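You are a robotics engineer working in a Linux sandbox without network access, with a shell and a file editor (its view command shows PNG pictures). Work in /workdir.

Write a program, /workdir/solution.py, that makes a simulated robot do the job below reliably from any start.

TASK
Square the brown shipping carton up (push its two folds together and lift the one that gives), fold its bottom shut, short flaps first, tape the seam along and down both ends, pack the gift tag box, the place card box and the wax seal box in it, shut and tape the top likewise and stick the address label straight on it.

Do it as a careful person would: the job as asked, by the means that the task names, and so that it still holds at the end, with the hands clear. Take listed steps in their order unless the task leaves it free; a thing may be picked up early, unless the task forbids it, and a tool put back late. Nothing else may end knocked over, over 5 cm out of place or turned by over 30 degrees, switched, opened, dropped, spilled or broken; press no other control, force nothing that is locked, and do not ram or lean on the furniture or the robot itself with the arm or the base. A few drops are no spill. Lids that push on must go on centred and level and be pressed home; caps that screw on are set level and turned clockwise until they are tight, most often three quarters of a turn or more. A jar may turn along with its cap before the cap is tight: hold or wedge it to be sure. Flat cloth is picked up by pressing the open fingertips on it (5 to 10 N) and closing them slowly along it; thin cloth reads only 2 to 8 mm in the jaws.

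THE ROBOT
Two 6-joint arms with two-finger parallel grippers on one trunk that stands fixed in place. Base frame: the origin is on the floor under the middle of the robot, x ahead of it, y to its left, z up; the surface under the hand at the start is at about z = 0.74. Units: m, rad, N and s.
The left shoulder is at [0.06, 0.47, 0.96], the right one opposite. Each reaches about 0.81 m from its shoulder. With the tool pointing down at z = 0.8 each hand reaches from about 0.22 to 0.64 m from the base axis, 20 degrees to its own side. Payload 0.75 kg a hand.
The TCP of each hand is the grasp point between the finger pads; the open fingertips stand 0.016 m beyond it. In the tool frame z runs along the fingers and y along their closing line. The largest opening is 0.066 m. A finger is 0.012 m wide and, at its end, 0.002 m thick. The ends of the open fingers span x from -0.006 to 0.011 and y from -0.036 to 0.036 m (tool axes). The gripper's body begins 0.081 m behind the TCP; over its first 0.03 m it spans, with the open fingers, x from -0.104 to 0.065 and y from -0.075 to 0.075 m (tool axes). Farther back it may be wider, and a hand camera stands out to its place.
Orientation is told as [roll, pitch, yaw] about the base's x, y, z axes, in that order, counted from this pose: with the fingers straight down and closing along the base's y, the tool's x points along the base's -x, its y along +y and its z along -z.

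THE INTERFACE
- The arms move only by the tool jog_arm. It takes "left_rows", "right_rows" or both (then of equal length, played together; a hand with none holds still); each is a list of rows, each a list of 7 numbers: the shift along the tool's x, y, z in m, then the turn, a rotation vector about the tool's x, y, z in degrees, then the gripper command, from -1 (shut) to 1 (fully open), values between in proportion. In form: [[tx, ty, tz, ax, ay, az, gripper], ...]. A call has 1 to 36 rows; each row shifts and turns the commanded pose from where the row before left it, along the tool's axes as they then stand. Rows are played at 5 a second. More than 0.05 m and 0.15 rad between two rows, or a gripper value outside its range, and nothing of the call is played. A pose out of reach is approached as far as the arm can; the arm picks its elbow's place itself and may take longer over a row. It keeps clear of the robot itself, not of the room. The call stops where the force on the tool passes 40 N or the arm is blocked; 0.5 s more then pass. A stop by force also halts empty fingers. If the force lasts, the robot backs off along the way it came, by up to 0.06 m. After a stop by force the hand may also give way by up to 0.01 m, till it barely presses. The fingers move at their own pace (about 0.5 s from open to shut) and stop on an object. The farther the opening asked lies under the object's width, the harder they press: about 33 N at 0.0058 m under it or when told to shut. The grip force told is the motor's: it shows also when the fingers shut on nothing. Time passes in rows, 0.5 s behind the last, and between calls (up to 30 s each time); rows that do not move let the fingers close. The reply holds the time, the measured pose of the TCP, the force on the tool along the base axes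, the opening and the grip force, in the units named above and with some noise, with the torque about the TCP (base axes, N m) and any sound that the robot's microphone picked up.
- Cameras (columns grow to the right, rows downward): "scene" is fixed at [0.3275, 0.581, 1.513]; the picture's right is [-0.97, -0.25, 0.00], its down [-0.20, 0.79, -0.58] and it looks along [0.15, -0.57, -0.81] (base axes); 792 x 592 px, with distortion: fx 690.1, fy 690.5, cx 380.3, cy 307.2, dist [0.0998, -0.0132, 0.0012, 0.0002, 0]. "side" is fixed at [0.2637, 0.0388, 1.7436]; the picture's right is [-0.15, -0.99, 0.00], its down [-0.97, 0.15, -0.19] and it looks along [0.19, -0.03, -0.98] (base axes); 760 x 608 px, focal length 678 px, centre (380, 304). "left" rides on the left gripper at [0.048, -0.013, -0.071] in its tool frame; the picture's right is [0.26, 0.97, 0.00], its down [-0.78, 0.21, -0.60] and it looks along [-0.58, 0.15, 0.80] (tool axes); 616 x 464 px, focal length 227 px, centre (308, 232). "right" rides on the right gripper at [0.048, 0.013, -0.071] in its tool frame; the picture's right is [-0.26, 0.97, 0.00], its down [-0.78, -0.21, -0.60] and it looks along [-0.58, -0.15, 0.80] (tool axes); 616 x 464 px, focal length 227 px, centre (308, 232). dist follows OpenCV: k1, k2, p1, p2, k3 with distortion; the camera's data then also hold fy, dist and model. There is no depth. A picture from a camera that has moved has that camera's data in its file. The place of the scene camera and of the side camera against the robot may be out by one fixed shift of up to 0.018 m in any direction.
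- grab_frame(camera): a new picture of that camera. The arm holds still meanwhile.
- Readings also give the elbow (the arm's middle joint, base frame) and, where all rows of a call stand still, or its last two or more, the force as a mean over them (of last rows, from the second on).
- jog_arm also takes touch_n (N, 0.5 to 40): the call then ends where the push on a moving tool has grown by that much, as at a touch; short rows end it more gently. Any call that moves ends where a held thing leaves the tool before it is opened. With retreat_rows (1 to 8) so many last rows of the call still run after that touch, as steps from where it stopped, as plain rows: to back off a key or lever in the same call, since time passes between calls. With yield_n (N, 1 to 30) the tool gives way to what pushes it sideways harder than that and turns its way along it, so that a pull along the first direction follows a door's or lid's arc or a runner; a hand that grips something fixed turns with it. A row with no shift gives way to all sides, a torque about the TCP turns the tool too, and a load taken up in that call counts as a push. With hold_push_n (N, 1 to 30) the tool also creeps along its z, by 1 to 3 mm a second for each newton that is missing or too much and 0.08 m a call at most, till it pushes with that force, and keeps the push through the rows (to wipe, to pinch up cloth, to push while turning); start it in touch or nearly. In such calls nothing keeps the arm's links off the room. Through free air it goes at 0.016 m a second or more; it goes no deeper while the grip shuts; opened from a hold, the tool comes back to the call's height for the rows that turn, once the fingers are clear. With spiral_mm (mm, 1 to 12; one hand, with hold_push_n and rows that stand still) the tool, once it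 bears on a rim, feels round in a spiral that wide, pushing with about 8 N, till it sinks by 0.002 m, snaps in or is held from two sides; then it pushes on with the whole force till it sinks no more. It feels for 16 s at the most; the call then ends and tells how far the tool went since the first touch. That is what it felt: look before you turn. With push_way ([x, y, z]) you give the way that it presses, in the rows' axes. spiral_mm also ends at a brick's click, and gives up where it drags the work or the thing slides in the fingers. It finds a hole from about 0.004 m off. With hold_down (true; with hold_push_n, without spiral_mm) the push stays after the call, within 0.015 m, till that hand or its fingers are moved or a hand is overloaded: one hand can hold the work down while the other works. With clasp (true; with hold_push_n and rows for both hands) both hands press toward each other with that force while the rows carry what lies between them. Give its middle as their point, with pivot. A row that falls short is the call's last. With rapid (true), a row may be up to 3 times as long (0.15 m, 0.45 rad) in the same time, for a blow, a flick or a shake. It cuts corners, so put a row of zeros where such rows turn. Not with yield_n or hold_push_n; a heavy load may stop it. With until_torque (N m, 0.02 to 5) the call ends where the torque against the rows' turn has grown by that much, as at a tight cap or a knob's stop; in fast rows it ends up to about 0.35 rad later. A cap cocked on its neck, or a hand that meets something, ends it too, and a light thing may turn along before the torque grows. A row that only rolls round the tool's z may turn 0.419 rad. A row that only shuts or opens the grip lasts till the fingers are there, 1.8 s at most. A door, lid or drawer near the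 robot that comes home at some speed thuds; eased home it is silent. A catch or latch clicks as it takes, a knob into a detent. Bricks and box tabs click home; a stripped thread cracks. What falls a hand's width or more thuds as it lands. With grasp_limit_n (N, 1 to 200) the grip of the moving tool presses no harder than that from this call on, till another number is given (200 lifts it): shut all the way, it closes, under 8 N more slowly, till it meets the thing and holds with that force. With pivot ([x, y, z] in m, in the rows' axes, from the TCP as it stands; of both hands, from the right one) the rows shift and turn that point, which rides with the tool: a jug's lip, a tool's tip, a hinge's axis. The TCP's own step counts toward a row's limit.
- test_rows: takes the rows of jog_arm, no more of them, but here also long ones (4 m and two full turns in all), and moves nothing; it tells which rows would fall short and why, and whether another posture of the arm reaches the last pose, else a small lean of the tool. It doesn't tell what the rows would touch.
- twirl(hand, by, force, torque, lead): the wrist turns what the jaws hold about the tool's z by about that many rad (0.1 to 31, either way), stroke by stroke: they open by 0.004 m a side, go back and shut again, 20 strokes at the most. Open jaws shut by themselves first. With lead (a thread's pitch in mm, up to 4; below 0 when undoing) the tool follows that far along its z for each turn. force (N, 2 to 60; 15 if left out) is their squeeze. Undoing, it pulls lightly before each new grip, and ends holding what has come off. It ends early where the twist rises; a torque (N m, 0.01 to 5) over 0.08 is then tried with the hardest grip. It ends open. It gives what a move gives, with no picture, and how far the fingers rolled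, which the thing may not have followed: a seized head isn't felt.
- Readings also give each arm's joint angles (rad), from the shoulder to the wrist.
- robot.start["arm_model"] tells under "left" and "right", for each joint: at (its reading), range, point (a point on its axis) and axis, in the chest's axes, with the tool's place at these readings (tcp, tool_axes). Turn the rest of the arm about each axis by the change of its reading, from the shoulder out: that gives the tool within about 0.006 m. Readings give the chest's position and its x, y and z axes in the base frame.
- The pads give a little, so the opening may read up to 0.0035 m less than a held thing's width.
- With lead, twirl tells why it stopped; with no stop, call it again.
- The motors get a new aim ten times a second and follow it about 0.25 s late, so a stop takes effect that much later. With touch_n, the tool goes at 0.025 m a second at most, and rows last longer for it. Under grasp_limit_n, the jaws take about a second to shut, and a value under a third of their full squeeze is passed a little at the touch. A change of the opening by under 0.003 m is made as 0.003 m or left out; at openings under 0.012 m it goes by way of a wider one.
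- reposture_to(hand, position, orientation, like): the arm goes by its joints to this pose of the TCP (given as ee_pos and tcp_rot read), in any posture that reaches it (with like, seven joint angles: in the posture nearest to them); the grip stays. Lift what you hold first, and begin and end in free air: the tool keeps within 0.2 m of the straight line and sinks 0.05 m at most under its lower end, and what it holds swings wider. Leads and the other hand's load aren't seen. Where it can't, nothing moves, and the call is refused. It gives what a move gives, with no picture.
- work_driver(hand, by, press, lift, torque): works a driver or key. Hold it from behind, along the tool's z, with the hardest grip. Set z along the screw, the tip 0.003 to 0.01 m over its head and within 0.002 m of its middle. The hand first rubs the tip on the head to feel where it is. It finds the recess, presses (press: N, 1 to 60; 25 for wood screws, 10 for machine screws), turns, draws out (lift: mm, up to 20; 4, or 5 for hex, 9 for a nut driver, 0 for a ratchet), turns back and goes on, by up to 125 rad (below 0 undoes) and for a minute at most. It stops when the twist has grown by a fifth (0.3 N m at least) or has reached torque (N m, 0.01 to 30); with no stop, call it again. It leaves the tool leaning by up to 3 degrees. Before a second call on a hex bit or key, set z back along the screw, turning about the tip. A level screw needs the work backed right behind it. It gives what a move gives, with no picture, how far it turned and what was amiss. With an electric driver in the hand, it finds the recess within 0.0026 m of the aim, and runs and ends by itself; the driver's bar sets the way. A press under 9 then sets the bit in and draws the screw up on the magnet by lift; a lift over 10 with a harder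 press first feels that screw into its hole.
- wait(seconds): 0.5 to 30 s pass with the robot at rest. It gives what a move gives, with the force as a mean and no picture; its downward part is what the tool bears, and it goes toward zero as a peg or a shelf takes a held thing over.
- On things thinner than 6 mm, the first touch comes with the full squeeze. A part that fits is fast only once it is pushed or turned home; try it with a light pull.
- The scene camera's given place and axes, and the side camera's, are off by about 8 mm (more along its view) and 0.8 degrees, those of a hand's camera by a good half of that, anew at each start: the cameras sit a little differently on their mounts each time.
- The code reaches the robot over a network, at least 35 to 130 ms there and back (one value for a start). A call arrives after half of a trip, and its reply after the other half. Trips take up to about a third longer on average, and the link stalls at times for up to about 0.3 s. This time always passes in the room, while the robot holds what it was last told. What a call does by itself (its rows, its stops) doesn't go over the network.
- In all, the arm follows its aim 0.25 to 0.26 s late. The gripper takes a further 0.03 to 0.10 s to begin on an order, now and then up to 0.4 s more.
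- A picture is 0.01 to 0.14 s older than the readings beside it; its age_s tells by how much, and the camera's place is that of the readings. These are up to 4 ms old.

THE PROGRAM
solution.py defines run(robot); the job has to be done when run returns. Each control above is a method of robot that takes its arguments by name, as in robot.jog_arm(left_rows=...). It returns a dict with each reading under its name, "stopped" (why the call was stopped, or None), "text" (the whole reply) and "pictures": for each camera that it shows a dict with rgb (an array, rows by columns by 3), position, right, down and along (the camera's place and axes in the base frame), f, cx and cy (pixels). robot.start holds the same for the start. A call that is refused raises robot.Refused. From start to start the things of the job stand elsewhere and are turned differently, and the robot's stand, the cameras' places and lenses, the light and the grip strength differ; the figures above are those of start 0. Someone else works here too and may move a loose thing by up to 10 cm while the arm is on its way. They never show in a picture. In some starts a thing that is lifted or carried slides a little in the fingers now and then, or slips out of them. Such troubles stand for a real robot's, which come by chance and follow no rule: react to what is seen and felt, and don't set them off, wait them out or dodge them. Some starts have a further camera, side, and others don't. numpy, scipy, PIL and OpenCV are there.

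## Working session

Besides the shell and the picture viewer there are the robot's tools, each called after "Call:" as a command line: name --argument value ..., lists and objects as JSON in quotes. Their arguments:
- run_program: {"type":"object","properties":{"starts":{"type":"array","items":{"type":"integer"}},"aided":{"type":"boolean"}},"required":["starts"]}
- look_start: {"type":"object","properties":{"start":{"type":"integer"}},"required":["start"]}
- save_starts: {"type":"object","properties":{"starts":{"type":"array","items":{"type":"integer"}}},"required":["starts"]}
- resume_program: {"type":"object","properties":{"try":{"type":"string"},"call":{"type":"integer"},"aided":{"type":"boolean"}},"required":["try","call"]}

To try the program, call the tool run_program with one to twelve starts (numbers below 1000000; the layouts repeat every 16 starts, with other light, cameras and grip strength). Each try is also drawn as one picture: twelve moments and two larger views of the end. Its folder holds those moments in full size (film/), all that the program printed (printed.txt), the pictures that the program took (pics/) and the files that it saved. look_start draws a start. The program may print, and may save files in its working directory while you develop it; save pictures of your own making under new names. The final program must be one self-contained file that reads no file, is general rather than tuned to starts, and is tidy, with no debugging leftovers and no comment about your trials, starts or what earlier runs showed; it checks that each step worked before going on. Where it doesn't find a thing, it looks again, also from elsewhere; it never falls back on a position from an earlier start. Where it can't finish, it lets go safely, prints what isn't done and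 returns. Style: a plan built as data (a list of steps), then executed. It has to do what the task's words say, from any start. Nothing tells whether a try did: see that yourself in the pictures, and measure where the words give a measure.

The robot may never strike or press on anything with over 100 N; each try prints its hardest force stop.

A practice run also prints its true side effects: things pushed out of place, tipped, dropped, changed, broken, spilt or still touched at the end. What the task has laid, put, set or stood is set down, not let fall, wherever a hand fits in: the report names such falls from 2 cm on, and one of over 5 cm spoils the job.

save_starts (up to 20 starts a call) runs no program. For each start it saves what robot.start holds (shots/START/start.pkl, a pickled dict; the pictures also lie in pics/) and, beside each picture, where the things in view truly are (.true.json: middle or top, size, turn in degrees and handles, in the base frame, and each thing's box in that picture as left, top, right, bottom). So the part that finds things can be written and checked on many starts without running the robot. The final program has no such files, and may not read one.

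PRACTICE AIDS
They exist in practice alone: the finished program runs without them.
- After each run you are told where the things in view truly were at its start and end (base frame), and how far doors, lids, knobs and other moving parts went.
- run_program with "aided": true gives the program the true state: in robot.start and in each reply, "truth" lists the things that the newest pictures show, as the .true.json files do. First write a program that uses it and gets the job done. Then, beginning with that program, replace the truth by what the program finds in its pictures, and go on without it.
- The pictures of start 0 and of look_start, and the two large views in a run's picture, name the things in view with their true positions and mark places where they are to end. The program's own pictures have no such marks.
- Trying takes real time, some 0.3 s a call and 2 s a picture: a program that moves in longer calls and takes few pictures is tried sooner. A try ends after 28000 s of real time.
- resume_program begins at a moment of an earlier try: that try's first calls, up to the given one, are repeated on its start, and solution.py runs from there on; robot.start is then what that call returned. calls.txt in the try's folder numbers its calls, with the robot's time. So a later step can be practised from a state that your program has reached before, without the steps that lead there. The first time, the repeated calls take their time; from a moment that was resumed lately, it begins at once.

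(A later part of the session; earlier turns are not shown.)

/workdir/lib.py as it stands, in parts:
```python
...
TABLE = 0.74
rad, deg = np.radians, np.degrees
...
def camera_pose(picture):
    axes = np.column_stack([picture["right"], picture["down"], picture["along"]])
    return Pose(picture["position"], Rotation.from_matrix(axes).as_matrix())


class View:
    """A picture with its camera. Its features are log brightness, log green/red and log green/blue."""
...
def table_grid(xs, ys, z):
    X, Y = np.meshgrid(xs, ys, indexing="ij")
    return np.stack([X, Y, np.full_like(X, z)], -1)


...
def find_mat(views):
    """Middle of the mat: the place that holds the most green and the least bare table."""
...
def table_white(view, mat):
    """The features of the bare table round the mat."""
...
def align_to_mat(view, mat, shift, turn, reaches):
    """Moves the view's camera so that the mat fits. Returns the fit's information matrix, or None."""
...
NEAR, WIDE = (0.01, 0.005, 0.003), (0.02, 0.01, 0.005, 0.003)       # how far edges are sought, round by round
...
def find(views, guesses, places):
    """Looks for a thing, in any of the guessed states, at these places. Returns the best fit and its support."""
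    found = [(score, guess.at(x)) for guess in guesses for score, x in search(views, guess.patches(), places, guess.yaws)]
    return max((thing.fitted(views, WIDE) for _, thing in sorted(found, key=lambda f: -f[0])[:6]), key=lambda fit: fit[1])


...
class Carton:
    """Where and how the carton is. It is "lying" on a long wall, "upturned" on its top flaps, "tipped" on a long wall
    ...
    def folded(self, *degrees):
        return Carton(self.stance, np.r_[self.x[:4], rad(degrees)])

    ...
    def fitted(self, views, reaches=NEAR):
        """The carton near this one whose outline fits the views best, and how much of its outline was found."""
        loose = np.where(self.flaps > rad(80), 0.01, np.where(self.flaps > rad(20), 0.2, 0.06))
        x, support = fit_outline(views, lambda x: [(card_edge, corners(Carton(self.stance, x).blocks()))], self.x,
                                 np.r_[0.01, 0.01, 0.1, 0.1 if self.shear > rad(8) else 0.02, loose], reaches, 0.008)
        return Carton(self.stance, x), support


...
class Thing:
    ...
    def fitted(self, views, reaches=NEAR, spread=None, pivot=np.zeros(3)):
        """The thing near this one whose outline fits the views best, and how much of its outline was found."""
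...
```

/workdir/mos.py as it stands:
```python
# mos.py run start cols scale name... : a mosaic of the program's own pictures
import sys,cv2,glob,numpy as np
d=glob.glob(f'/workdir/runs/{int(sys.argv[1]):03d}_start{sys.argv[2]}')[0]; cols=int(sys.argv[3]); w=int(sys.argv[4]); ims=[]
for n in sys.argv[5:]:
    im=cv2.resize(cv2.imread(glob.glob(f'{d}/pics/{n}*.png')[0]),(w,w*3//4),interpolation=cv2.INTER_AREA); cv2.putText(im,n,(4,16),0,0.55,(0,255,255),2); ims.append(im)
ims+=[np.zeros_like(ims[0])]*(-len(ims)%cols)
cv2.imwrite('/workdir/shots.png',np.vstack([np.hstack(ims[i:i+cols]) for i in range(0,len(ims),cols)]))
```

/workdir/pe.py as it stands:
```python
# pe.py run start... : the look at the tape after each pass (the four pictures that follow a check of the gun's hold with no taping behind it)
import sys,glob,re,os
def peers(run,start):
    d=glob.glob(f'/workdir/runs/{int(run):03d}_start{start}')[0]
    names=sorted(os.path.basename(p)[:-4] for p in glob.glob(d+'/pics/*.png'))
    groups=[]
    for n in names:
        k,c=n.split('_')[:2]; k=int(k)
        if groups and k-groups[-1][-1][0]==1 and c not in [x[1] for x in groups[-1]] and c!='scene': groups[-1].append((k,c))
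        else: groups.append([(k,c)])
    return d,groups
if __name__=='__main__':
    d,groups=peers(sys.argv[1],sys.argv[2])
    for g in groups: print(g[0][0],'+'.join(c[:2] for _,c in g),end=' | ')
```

```bash
cd /workdir && python3 mos.py 105 231 2 900 160_sc 161_si 162_le 163_ri; cat src/z_dev.py | head -150
```

```text
# ---- dev harness
import os, sys, pickle, time
np.set_printoptions(precision=4, suppress=True, linewidth=200)
LOG=[]; TRUTH={}; NCALL=[0]
def short(n): return n.replace('brown shipping carton','C').replace(' ','_')
class Spy:
    def __init__(s,robot): s._r=robot; s.start=robot.start; s.Refused=robot.Refused; s.rig=None; s.note(robot.start)
    def note(s,rep):
        for t in rep.get('truth',[]): TRUTH[short(t['name'])]=dict(t,call=NCALL[0])
    def __getattr__(s,name):
        def f(**kw):
            rep=getattr(s._r,name)(**kw); NCALL[0]+=1; s.note(rep)
            if rep['stopped']: print(f'[{NCALL[0]}] STOP',rep['stopped'][:110])
            extra=[l for l in rep['text'].split('\n') if not l.startswith(('stops so far','t:','left_','right_','chest','left joints','right joints','stopped','taken'))]
            if extra: print(f'[{NCALL[0]}]   >>',extra)
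            LOG.append(dict(n=NCALL[0],name=name,state=state(s.rig) if s.rig else None,kw={k:v for k,v in kw.items() if not k.endswith('_rows')},hands=[k[:-5] for k in kw if k.endswith('_rows')],
                rep={k:v for k,v in rep.items() if k!='pictures'},
                cams={k:{a:b for a,b in c.items() if a!='rgb'} for k,c in rep.get('pictures',{}).items()},
                arms={h:dict(aim=a.aim.copy(),trend=a.trend.copy(),bias=a.bias.copy(),cmd=(a.command.p,a.command.R),err=a.error.copy(),load=a.load,push=a.push.copy()) for h,a in s.rig.arms.items()} if s.rig else None))
            for k,c in rep.get('pictures',{}).items():
                os.makedirs('im',exist_ok=True); cv2.imwrite(f'im/{NCALL[0]:03d}_{k}.png',np.asarray(c['rgb'])[...,::-1])
            return rep
        return f
def plain(o):
    if isinstance(o,Arm): return {'@':'ArmRef','hand':o.hand}
    if type(o).__name__ in globals() and hasattr(o,'__dict__'): return {'@':type(o).__name__,**{k:plain(v) for k,v in o.__dict__.items()}}
    if isinstance(o,dict): return {k:plain(v) for k,v in o.items()}
    if isinstance(o,(list,tuple)): return type(o)(plain(v) for v in o)
    return o
def unplain(o,rig=None):
    if isinstance(o,dict):
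        if o.get('@')=='ArmRef': return rig.arms[o['hand']]
        if '@' in o:
            x=object.__new__(globals()[o['@']]); x.__dict__.update({k:unplain(v,rig) for k,v in o.items() if k!='@'}); return x
        return {k:unplain(v,rig) for k,v in o.items()}
    if isinstance(o,(list,tuple)): return type(o)(unplain(v,rig) for v in o)
    return o
def state(rig):
    return pickle.loads(pickle.dumps(dict(n=NCALL[0],truth=TRUTH,arms={h:plain(a.__dict__) for h,a in rig.arms.items()},rig=plain({k:v for k,v in rig.__dict__.items() if k not in('robot','reply','arms','left','right')}))))
def checkpoint(rig,name):
    pickle.dump(state(rig),open(f'ck_{name}.pkl','wb')); print(f'== checkpoint {name} call {NCALL[0]} t={rig.reply.get("t")}')
def restore(robot,path):
    if isinstance(path,tuple):
        import glob
        d=glob.glob(f'/workdir/runs/{path[0]:03d}_'+(f'start{path[2]}' if len(path)>2 else '*'))[0]; e=[e for e in pickle.load(open(d+'/log.pkl','rb')) if e['n']==path[1]][0]
        st=e.get('state')
        if st is None:
            st=pickle.load(open(sorted(glob.glob(d+'/ck_*.pkl'))[0],'rb')); st['n']=e['n']
            for h,a in e['arms'].items(): st['arms'][h].update(aim=a['aim'],trend=a['trend'],bias=a['bias'],command=plain(Pose(*a['cmd'])),push=a['push'],load=a['load'])
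    else: st=pickle.load(open(path,'rb'))
    rig=object.__new__(Cell); rig.things={}; rig.homes={}; rig.doubted=set(); rig.taped=set(); rig.robot=robot; rig.arms={}; rig.reply=robot.start if robot else {}
    for h,d in st['arms'].items():
        a=object.__new__(Arm); a.point=TIP; a.held=[]; a.adrift=a.pinching=False; a.carried=a.taken=None; a.hold=Pose(); a.__dict__.update(unplain(d)); rig.arms[h]=a
    rig.left,rig.right=rig.arms['left'],rig.arms['right']; rig.__dict__.update(unplain(st['rig'],rig)); rig.taped=list(rig.taped); NCALL[0]=st['n']; TRUTH.update(st['truth'])
    if robot and 'left_ee_pos' in robot.start and robot.start.get('t'):
        for a in rig.arms.values(): a.read(robot.start)
    return rig
def say(rig,tag,*arms):
    for a in arms or rig.arms.values():
        p,g=a.pose,a.goal
        print(f"[{NCALL[0]} t={rig.reply['t']}] {tag} {a.hand[0]} tip{np.round(p(TIP),3)} e{np.round((p(TIP)-g(TIP))*1e3,1)} r{np.round(deg(rotvec(p.R@g.R.T)),1)} F{a.force} gap{a.opening}")
def tcarton(tag=''):
    c=TRUTH.get('C_inside'); n=max(v['call'] for v in TRUTH.values())
    print('   ',tag,c['top'],c['yaw'],' '.join(f"{k[2:].replace('_flap','').replace('_bottom','B').replace('_top','T').replace('_wall','W')}={v['now']:.0f}" for k,v in sorted(TRUTH.items()) if 'now' in v and v['call']>=n-1))
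def draw(view,blocks,col=(255,0,0),k=1,im=None):
    if im is None: im=cv2.resize(view.rgb[...,::-1],None,fx=k,fy=k,interpolation=cv2.INTER_CUBIC)
    for pose,half in blocks:
        P=pose(CORNERS*half)
        if view.depth(P).min()<0.005: continue
        uv=np.int32(((view.project(P)+0.5)*k-0.5)*16)
        for i in range(8):
            for j in range(i):
                if np.sum(CORNERS[i]!=CORNERS[j])==1: cv2.line(im,tuple(uv[i]),tuple(uv[j]),col,1,cv2.LINE_AA,4)
    return im
def crop(view,im,centre,size,k=1,out=480):
    uv=(view.project(centre)+0.5)*k; r=size/2*view.f[0]/view.depth(centre)*k
    M=np.array([[out/2/r,0,out/2-uv[0]*out/2/r],[0,out/2/r,out/2-uv[1]*out/2/r]])
    return cv2.warpAffine(im,M,(out,out),flags=cv2.INTER_CUBIC)
def snap(rig,*names):
    return [rig.look(n) for n in names or rig.fixed]
def runplan(cell,first=0,last=99,tries=2):
    for k,(text,step,*args) in enumerate(PLAN):
        if not first<=k<=last: continue
        print(f'--- {k} {text} [call {NCALL[0]} t={cell.reply.get("t")}]'); pickle.dump(state(cell),open(f'ck_{k}.pkl','wb'))
        for n in range(tries):
            try: step(cell,*args); break
            except (Trouble,cell.robot.Refused) as e:
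                import traceback; print(f'[{NCALL[0]}] TROUBLE {e} @'+'<'.join(f'{f.name}:{f.lineno}' for f in traceback.extract_tb(sys.exc_info()[2])[:0:-1][:4]))
                if n==tries-1: return False
                with suppress(Trouble,cell.robot.Refused): cell.recover()
    print(f'--- end [call {NCALL[0]} t={cell.reply.get("t")}]'); pickle.dump(state(cell),open(f'ck_end.pkl','wb'))
    if last>=99: leave(cell)
    return True
def brief(t): return cs(t) if isinstance(t,Carton) else f'{t.name} {np.round(t.pose.p,4)} {deg(t.x[2]):.1f}'
def logged(owner,name,f):
    g=getattr(owner,name) if owner else globals()[name]
    def h(*a,**k):
        r=g(*a,**k); print(f'[{NCALL[0]}]   {name}',f(r,*a)); return r
    setattr(owner,name,h) if owner else globals().__setitem__(name,h)
def trace_on():
    g=Thing.fitted; last=[0]
    def fit(*a,**k): r=g(*a,**k); last[0]=r[1]; (a[0].name=='label') and print(f'[{NCALL[0]}]   label',np.round((a[0].pose.inv()@r[0].pose).p*1e3),round(deg(a[0].pose.gap(r[0].pose)[1]),1),round(r[1],2)); return r
    Thing.fitted=fit
    logged(Cell,'spot',lambda r,c,v,g,*a: f'{brief(r[0])} s={r[1]:.2f} d={np.round((r[0].x[:2]-g[0].x[:2])*1e3)}')
    logged(Cell,'check_hold',lambda r,c,a: f'{np.round(a.hold.p,4)} {np.round(deg(rotvec(a.hold.R@(GUN_HOLD if a.carried=="tape gun" else box_hold(a.carried)).R.T)),1)} gap {a.opening} s={last[0]:.2f}')
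    logged(None,'best_site',lambda r,*a: f'{np.round(r[0].x[:2],3)} {deg(r[0].x[2]):.0f} gain {r[1]:.1f}')
    logged(None,'tape_shares',lambda r,*a: f'{np.round(r,2)} tails {tails(*a)}'); logged(None,"draw_out",lambda r,*a: f"{r*1e4:.1f} cm2")
    logged(None,'gun_legs',lambda r,*a: f'askew {r[1]:.1f}')
def run(robot):
    sys.stdout=open('out.txt','w',buffering=1)
    spy=Spy(robot)
    rig=restore(spy,RESUME) if RESUME else Cell(spy)
    spy.rig=rig
    try: main(rig)
    except Exception as e:
        import traceback; traceback.print_exc(file=sys.stdout)
    finally: pickle.dump(LOG,open('log.pkl','wb'))
RESUME=None
def ortho(view,origin,a,b,ra,rb,k=3000,grid=0.01):
    A=np.arange(ra[0],ra[1],1/k); B=np.arange(rb[1],rb[0],-1/k)
    P=origin+A[None,:,None]*a+B[:,None,None]*b
    uv=view.project(P).astype(np.float32); im=cv2.remap(np.ascontiguousarray(view.rgb[...,::-1]),uv[...,0],uv[...,1],cv2.INTER_CUBIC)
    if grid:
        ov=im.copy()
        for t in np.arange(np.ceil(ra[0]/grid),ra[1]/grid):
            x=int((t*grid-ra[0])*k); cv2.line(ov,(x,0),(x,im.shape[0]),(255,0,0) if t%5 else (0,0,255),1)
            if t%2==0: cv2.putText(im,f'{t*grid*1000:.0f}',(x-12,12),0,0.4,(0,0,255)); cv2.putText(ov,f'{t*grid*1000:.0f}',(x-12,12),0,0.4,(0,0,255))
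        for t in np.arange(np.ceil(rb[0]/grid),rb[1]/grid):
            y=int((rb[1]-t*grid)*k); cv2.line(ov,(0,y),(im.shape[1],y),(255,0,0) if t%5 else (0,0,255),1)
            if t%2==0: cv2.putText(im,f'{t*grid*1000:.0f}',(0,y+4),0,0.4,(0,0,255)); cv2.putText(ov,f'{t*grid*1000:.0f}',(0,y+4),0,0.4,(0,0,255))
        im=cv2.addWeighted(im,0.7,ov,0.3,0)
    return im

SHOTS=[]
def shot(rig,name,centre,size=0.2,tag='',out=380,flip=False):
    v=rig.look(name); im=crop(v,np.ascontiguousarray(v.rgb[...,::-1]),np.asarray(centre,float),size,1,out)
    if flip: im=np.ascontiguousarray(im[::-1,::-1])
    cv2.putText(im,f'{NCALL[0]} {tag}',(4,16),0,0.5,(0,0,255),2); SHOTS.append(im)
    S=SHOTS+[np.zeros_like(im)]*(-len(SHOTS)%4); cv2.imwrite('shots.png',np.vstack([np.hstack(S[i:i+4]) for i in range(0,len(S),4)])); return v
def lying(x): return level(x)+CARD*EZ
def tilt(d,t): return d*np.sin(rad(t))-EZ*np.cos(rad(t))
def show(views,blocks,centre,size=0.45,tag='',out=380):
    for v in views:
        im=crop(v,draw(v,blocks,k=2),np.asarray(centre,float),size,2,out)
        cv2.putText(im,f'{NCALL[0]} {tag}',(4,16),0,0.5,(0,0,255),2); SHOTS.append(im)
    S=SHOTS+[np.zeros_like(im)]*(-len(SHOTS)%4); cv2.imwrite('shots.png',np.vstack([np.hstack(S[i:i+4]) for i in range(0,len(S),4)]))
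def cs(c): return f'{c.stance} {np.round(c.x[:2],4)} {np.round(deg(c.x[2:]),1)}'
def keep(views,name): pickle.dump([plain({k:v for k,v in dict(name=w.name,rgb=w.rgb,f=w.f,c=w.c,dist=w.dist,pose=w.pose,white=w.white).items()}) for w in views],open(f'views_{name}.pkl','wb'))
def kept(path):
    out=[]
```

View /workdir/shots.png

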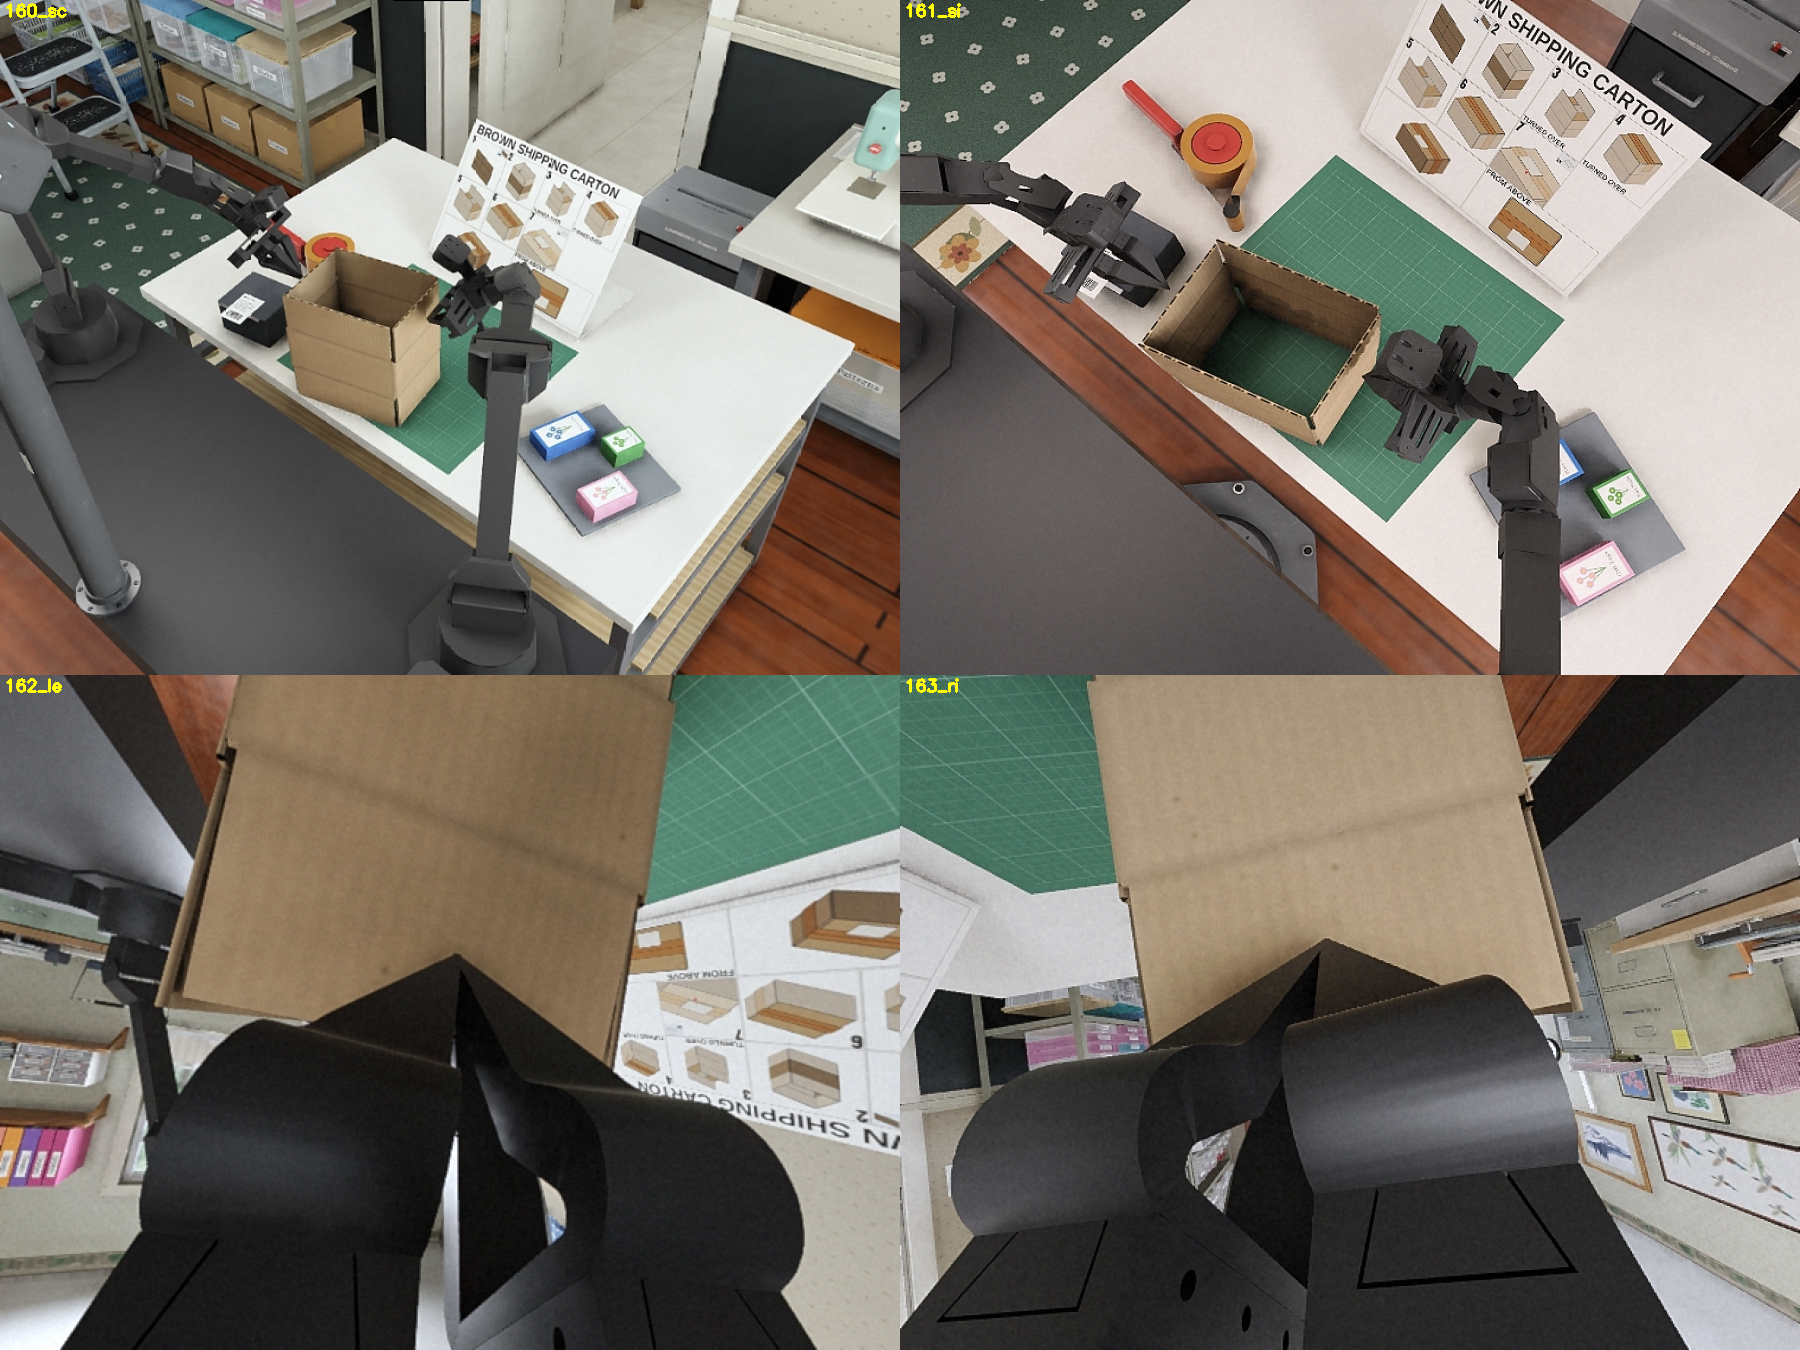

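```bash
cd /workdir && cat vf.py | head -50; cat runs/105_start231/pics/160_scene.json; grep -n "def calibrate" -A48 src/c_rig.py; grep -n "class View" -A30 src/b_vis.py
```

```text
# vf.py run:start ... : for each try the last look at the bottom's tape, the packed carton, the last look at the top's tape, and the label
import sys,cv2,numpy as np
from pe import peers
rows=[]; W=int(1920/6)
for a in sys.argv[1:]:
    run,start=a.split(':'); d,G=peers(run,start); kinds=['+'.join(c[:2] for _,c in g if c!='side') for g in G]
    singles=[k for k,t in enumerate(kinds) if t=='ri' and G[k][0][0]>100]
    looks=[k+1 for k,t in enumerate(kinds) if t=='sc+ri' and k>3 and kinds[k-3]=='sc+ri' and kinds[k-1]==kinds[k-2]=='sc+le+ri' and G[k][0][0]-G[k-1][0][0]>15 and not singles[0]-2<=k<=singles[-1]]
    b=[k for k in looks if k<singles[0]][-1]; t=[k for k in looks if k>singles[-1]][-1]
    pick=lambda k,c:[f'{n:03d}_{m}' for n,m in G[k] if m==c][0]
    names=[pick(b,'left'),pick(b,'right'),pick(singles[-1],'right'),pick(t,'left'),pick(t,'right'),pick(len(G)-1,'left')]
    ims=[]
    for j,n in enumerate(names):
        im=cv2.imread(f'{d}/pics/{n}.png'); im=im[:300,110:510] if j in (0,1,3,4) else im
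        im=cv2.resize(im,(W,W*3//4),interpolation=cv2.INTER_AREA); cv2.putText(im,f'{start} {n}',(4,16),0,0.55,(0,255,255),2); ims.append(im)
    rows.append(np.hstack(ims))
cv2.imwrite('shots.png',np.vstack(rows))
{"position": [-0.4598, -0.8333, 1.9917], "right": [0.6666, -0.7454, 0.0], "down": [-0.5129, -0.4587, -0.7256], "along": [0.5408, 0.4837, -0.6881], "f": 800.9, "cx": 380.3, "cy": 307.2, "fy": 801.3, "dist": [0.0998, -0.0132, 0.0012, 0.0002, 0], "model": "radial", "age_s": 0.116}137:    def calibrate(self, q, pose, information):
138-        """Takes in one sighting of the camera's true pose at the joint readings q."""
139-        floor = np.diag([0.0005 ** 2] * 3 + [0.002 ** 2] * 3)
140-        weight = np.linalg.cholesky(np.linalg.inv(np.linalg.inv(information) + floor)).T
141-        self.sightings.append((q, pose, weight))
142-
143-        def misses(x):
144-            out = []
145-            for q, seen, weight in self.sightings:
146-                eye = self.true(q, x * ERROR_SPREAD) @ self.eye(x * ERROR_SPREAD)
147-                out.append(weight @ np.r_[seen.p - eye.p, rotvec(seen.R @ eye.R.T)])
148-            return np.concatenate(out)
149-
150-        fit = least_squares(lambda x: np.r_[misses(x), x], self.error / ERROR_SPREAD, loss="soft_l1", f_scale=2.0)
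151-        self.error = fit.x * ERROR_SPREAD
152-        return np.abs(misses(fit.x)).max()
153-
154-
155-class Rig:
156-    """Both arms and all cameras, in the frame in which the mat lies where it was first seen."""
157-
158-    def __init__(self, robot):
159-        self.robot, self.reply = robot, robot.start
160-        self.arms = {hand: Arm(hand, robot.start) for hand in SIDE}
161-        self.left, self.right = self.arms["left"], self.arms["right"]
162-        self.fixed = {name: camera_pose(p) for name, p in robot.start["pictures"].items() if name not in SIDE}
163-        self.white = {name: vec(5.45, 0, 0.02) for name in robot.start["pictures"]}
164-        self.mat = None
165-
166-    def call(self, control, **arguments):
167-        self.reply = getattr(self.robot, control)(**arguments)
168-        for arm in self.arms.values():
169-            arm.read(self.reply)
170-        return self.reply
171-
172-    def look(self, name):
173-        picture = self.robot.grab_frame(camera=name)["pictures"][name]
174-        if name in self.fixed:
175-            return View(name, picture, self.fixed[name], self.white[name])
176-        arm = self.arms[name]
177-        q = inverse(name, camera_pose(picture) @ arm.mount.inv(), arm.q)[0]
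178-        view = View(name, picture, arm.true(q) @ arm.eye(), self.white[name])
179-        view.q = q
180-        return view
181-
182-    def play(self, tracks, patience=0, **options):
183-        """Plays tracks ({arm: [(q, push), ...]}) together, a row for each entry; patience is how often they may stall."""
184-        count = max(len(track) for track in tracks.values())
185-        for first in range(0, count, 36):
--
294:def calibrate(rig):
295-    for arm in rig.arms.values():
296-        rig.sync(arm, parked(arm))
297-    views = [rig.look(name) for name in rig.fixed]
298-    rig.mat = find_mat(views)
299-    if rig.mat is None:
300-        raise Trouble("the mat is not to be seen")
301-    for view in views:
302-        if align_to_mat(view, rig.mat, 0.012, 0.015, (25, 12, 6, 3, 2)) is not None:
303-            rig.fixed[view.name] = view.pose
304-        rig.white[view.name] = table_white(view, rig.mat)
305-    for arm in rig.arms.values():
306-        for x, y, z, roll in SIGHTINGS:
307-            q = gaze(arm, rig.mat + vec(x, y * arm.side, z), rig.mat + vec(-0.02, 0.03 * arm.side, 0), roll)
308-            if q is None:
309-                continue
310-            rig.sync(arm, q)
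311-            view = rig.look(arm.hand)
312-            information = align_to_mat(view, rig.mat, 0.02, 0.06, (45, 25, 12, 6, 3, 2))
313-            if information is not None and view.grid_marks > 50:
314-                rig.white[arm.hand] = table_white(view, rig.mat)
315-                worst = arm.calibrate(view.q, view.pose, information)
316-                if len(arm.sightings) >= 5 and worst < 4:
317-                    break
318-        rig.sync(arm, parked(arm))
319-        if len(arm.sightings) < 3:
320-            raise Trouble(f"the {arm.hand} hand's camera can't be set against the mat")
321-
322-
8:class View:
9-    """A picture with its camera. Its features are log brightness, log green/red and log green/blue."""
10-
11-    def __init__(self, name, picture, pose, white=(5.45, 0, 0.02)):
12-        self.name, self.pose, self.rgb = name, pose, np.asarray(picture["rgb"])
13-        self.f = vec(picture["f"], picture.get("fy", picture["f"]))
14-        self.c = vec(picture["cx"], picture["cy"])
15-        self.dist = picture.get("dist")
16-        self.size = vec(*self.rgb.shape[1::-1])
17-        self.hidden = np.zeros(self.rgb.shape[:2], np.uint8)
18-        self.log = log = np.log(cv2.GaussianBlur(self.rgb.astype(np.float32), (0, 0), 0.6) + 12)
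19-        self.feat = np.dstack([log.mean(2), log[..., 1] - log[..., 0], log[..., 1] - log[..., 2]])
20-        self.balance(white)
21-
22-    def balance(self, white):
23-        """Stacks the features, counted from those of the bare table, on the picture's own colours."""
24-        self.white, self.maps = white, {}
25-        self.stack = np.dstack([self.feat - np.float32(white), np.exp(self.log)])
26-
27-    def depth(self, points):
28-        return (np.asarray(points) - self.pose.p) @ self.pose.R[:, 2]
29-
30-    def project(self, points, pose=None):
31-        pose = pose or self.pose
32-        X = (np.asarray(points, float) - pose.p) @ pose.R
33-        xy = X[..., :2] / np.maximum(X[..., 2:], 1e-3)
34-        if self.dist is not None:
35-            k1, k2, p1, p2, k3 = self.dist
36-            x, y = xy[..., 0], xy[..., 1]
37-            r2 = np.minimum(x * x + y * y, 2.0)
38-            k = 1 + r2 * (k1 + r2 * (k2 + r2 * k3))
```

```bash
cd /workdir && cat > shr.py <<'EOF'
# shr.py run:start ... : the standing carton's shear before and after the bottom's short flaps, from the fixed cameras
import sys,json,glob
from lib import *
from pe import peers
def pic(d,n,c):
    p=json.load(open(f'{d}/pics/{n:03d}_{c}.json')); p['rgb']=cv2.imread(f'{d}/pics/{n:03d}_{c}.png')[...,::-1].copy(); return p
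def one(a):
    run,start=a.split(':'); d,G=peers(run,start)
    g0=[g for g in G if g[0][0]>0][0]
    V=[View(c,pic(d,n,c),camera_pose(pic(d,n,c))) for n,c in g0]; mat=find_mat(V); P={};Wh={}
    for v in V: align_to_mat(v,mat,0.012,0.015,(25,12,6,3,2)); P[v.name]=v.pose; Wh[v.name]=table_white(v,mat)
    out=[]; full=[g for g in G if g[0][1]=='scene' and g[-1][1]=='right' and len(g)>=3 and 60<g[0][0]<230]
    places=table_grid(np.arange(0.28,0.56,0.02),np.arange(-0.15,0.25,0.02),TABLE).reshape(-1,3); c=None
    for g in full:
        views=[View(k,pic(d,n,k),P[k],Wh[k]) for n,k in g if k in P]
        if c is None:
            f,s=find(views,[Carton('upturned',np.r_[0.4,0,-1.4,rad(86)])],places)
            if s<0.55: continue
            c=f
        f,s=max((c.folded(*x).fitted(views,WIDE) for x in ((0,0,0,0),(0,57,0,57))),key=lambda f:f[1]); c=f
        out.append(f'{g[0][0]}: {np.round(f.x[:2],3)} yaw {deg(f.x[2]):.0f} sh {deg(f.shear):.1f} s{s:.2f}')
        if len(out)==3: break
    return f'{a} {len(P)}cam '+' | '.join(out)
if __name__=='__main__':
    from multiprocessing import Pool
    with Pool(2) as p:
        for r in p.imap(one,sys.argv[1:]): print(r,flush=True)
EOF
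time python3 shr.py 105:231 105:216 105:224 105:225 105:226 105:227 105:228 105:229 105:230 105:232 105:233 105:234
```

```text
105:231 2cam 153: [0.377 0.058] yaw -74 sh 83.8 s0.70 | 160: [0.377 0.058] yaw -74 sh 83.9 s0.83 | 169: [0.373 0.06 ] yaw -66 sh 96.8 s0.17
105:216 2cam 145: [0.357 0.   ] yaw -100 sh 90.3 s0.75 | 152: [0.357 0.   ] yaw -100 sh 90.3 s0.65 | 161: [0.355 0.   ] yaw -100 sh 89.8 s0.74
105:224 2cam 119: [0.392 0.071] yaw -70 sh 89.2 s0.71 | 126: [0.391 0.07 ] yaw -70 sh 88.9 s0.64 | 135: [0.388 0.066] yaw -70 sh 89.4 s0.60
105:225 2cam 152: [0.472 0.11 ] yaw -91 sh 89.9 s0.72 | 159: [0.472 0.11 ] yaw -91 sh 89.8 s0.63 | 168: [0.466 0.108] yaw -91 sh 90.1 s0.70
105:226 2cam 144: [0.451 0.097] yaw -86 sh 90.3 s0.75 | 151: [0.451 0.097] yaw -86 sh 90.3 s0.63 | 160: [0.448 0.096] yaw -86 sh 89.9 s0.77
105:227 2cam 119: [0.405 0.072] yaw -70 sh 89.3 s0.78 | 126: [0.405 0.072] yaw -69 sh 89.4 s0.77 | 135: [0.403 0.066] yaw -70 sh 89.4 s0.73
105:228 2cam 144: [0.4   0.042] yaw -75 sh 89.4 s0.82 | 151: [0.4   0.042] yaw -75 sh 89.4 s0.68 | 160: [0.396 0.042] yaw -75 sh 89.3 s0.67
105:229 2cam 125: [0.384 0.056] yaw -75 sh 89.7 s0.76 | 132: [0.384 0.056] yaw -75 sh 90.0 s0.72 | 141: [0.381 0.052] yaw -75 sh 89.9 s0.70
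105:230 2cam 127: [0.394 0.041] yaw -75 sh 89.6 s0.81 | 134: [0.394 0.041] yaw -75 sh 90.1 s0.70 | 143: [0.389 0.04 ] yaw -75 sh 91.0 s0.77
105:232 2cam 120: [0.369 0.018] yaw -80 sh 90.5 s0.76 | 127: [0.369 0.018] yaw -79 sh 90.5 s0.64 | 136: [0.365 0.016] yaw -79 sh 89.8 s0.72
105:233 2cam 144: [0.394 0.045] yaw -74 sh 89.2 s0.81 | 151: [0.394 0.045] yaw -75 sh 89.3 s0.73 | 160: [0.392 0.044] yaw -74 sh 88.3 s0.71
105:234 2cam 128: [0.404 0.072] yaw -69 sh 89.0 s0.72 | 135: [0.404 0.072] yaw -69 sh 89.4 s0.53 | 144: [0.401 0.069] yaw -69 sh 89.0 s0.70
real	1m21.005s
user	2m37.884s
sys	0m0.630s
```

```bash
cd /workdir && cat > shl.py <<'EOF'
# shl.py run:start ... : the lying carton's shear through the squaring, from the fixed cameras
from shr import *
def one(a):
    run,start=a.split(':'); d,G=peers(run,start)
    g0=[g for g in G if g[0][0]>0][0]
    V=[View(c,pic(d,n,c),camera_pose(pic(d,n,c))) for n,c in g0]; mat=find_mat(V); P={};Wh={}
    for v in V: align_to_mat(v,mat,0.012,0.015,(25,12,6,3,2)); P[v.name]=v.pose; Wh[v.name]=table_white(v,mat)
    out=[]; full=[g for g in G if g[0][1]=='scene' and g[-1][1]=='right' and len(g)>=3 and 60<g[0][0]<175]
    places=table_grid(np.arange(0.28,0.56,0.02),np.arange(-0.15,0.25,0.02),TABLE).reshape(-1,3)
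    for g in full:
        views=[View(k,pic(d,n,k),P[k],Wh[k]) for n,k in g if k in P]
        f,s=find(views,[Carton('lying',np.r_[0.4,0,-1.4,rad(x)]) for x in (38,86)]+[Carton('upturned',np.r_[0.4,0,-1.4,rad(86)])],places)
        f,s=f.fitted(views,WIDE)
        if s>0.45: out.append(f'{g[0][0]}{f.stance[0]}: {np.round(f.x[:2],3)} {deg(f.x[2]):.0f} sh {deg(f.shear):.1f} s{s:.2f}')
        if f.stance=='upturned' and s>0.55: break
    return f'{a} '+' | '.join(out[-5:])
if __name__=='__main__':
    from multiprocessing import Pool
    with Pool(2) as p:
        for r in p.imap(one,sys.argv[1:]): print(r,flush=True)
EOF
time python3 shl.py 105:231 104:215 101:200 101:207 105:224 105:233; ls runs | grep -E "start(7|23|55|103|215|231|199)$"
```

```text
105:231 109l: [0.442 0.109] -105 sh 34.5 s0.66 | 119l: [0.442 0.109] -105 sh 35.5 s0.63 | 134l: [0.452 0.114] -104 sh 92.9 s0.73 | 142l: [0.452 0.114] -104 sh 92.9 s0.72 | 153u: [0.377 0.058] -74 sh 83.7 s0.70
104:215 68l: [0.498 0.04 ] -107 sh 28.2 s0.67 | 87l: [0.502 0.048] -104 sh 40.8 s0.81 | 100l: [0.507 0.065] -102 sh 92.2 s0.74 | 108l: [0.507 0.065] -102 sh 92.3 s0.79 | 119u: [0.387 0.058] -76 sh 89.2 s0.66
101:200 69l: [ 0.47  -0.048] -101 sh 29.5 s0.68 | 80l: [ 0.472 -0.045] -101 sh 42.2 s0.68 | 88l: [ 0.472 -0.045] -101 sh 42.5 s0.73 | 109l: [ 0.477 -0.035] -99 sh 92.1 s0.76 | 120u: [0.379 0.028] -74 sh 89.7 s0.65
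101:207 105l: [ 0.489 -0.036] -91 sh 42.3 s0.78 | 113l: [ 0.489 -0.036] -91 sh 42.4 s0.78 | 126l: [ 0.493 -0.025] -89 sh 91.6 s0.84 | 134l: [ 0.493 -0.025] -89 sh 91.8 s0.84 | 145u: [0.399 0.039] -75 sh 91.1 s0.54
105:224 79l: [0.474 0.111] -94 sh 42.0 s0.84 | 87l: [0.474 0.112] -94 sh 41.9 s0.69 | 100l: [0.476 0.119] -92 sh 92.3 s0.80 | 108l: [0.476 0.119] -92 sh 92.3 s0.80 | 119u: [0.392 0.071] -70 sh 89.2 s0.71
105:233 79l: [0.481 0.013] -84 sh 42.5 s0.69 | 89l: [0.481 0.013] -84 sh 42.5 s0.72 | 104l: [ 0.488 -0.065] -103 sh 41.9 s0.79 | 112l: [ 0.488 -0.065] -103 sh 41.8 s0.79 | 144u: [0.394 0.045] -74 sh 89.2 s0.81
086_start103
087_start103
088_start103
089_start103
090_start103
091_start103
092_start103
093_start103
097_start103
098_start103
099_start103
100_start103
104_start215
105_start231
real	0m49.071s
user	1m24.663s
sys	0m0.469s
```

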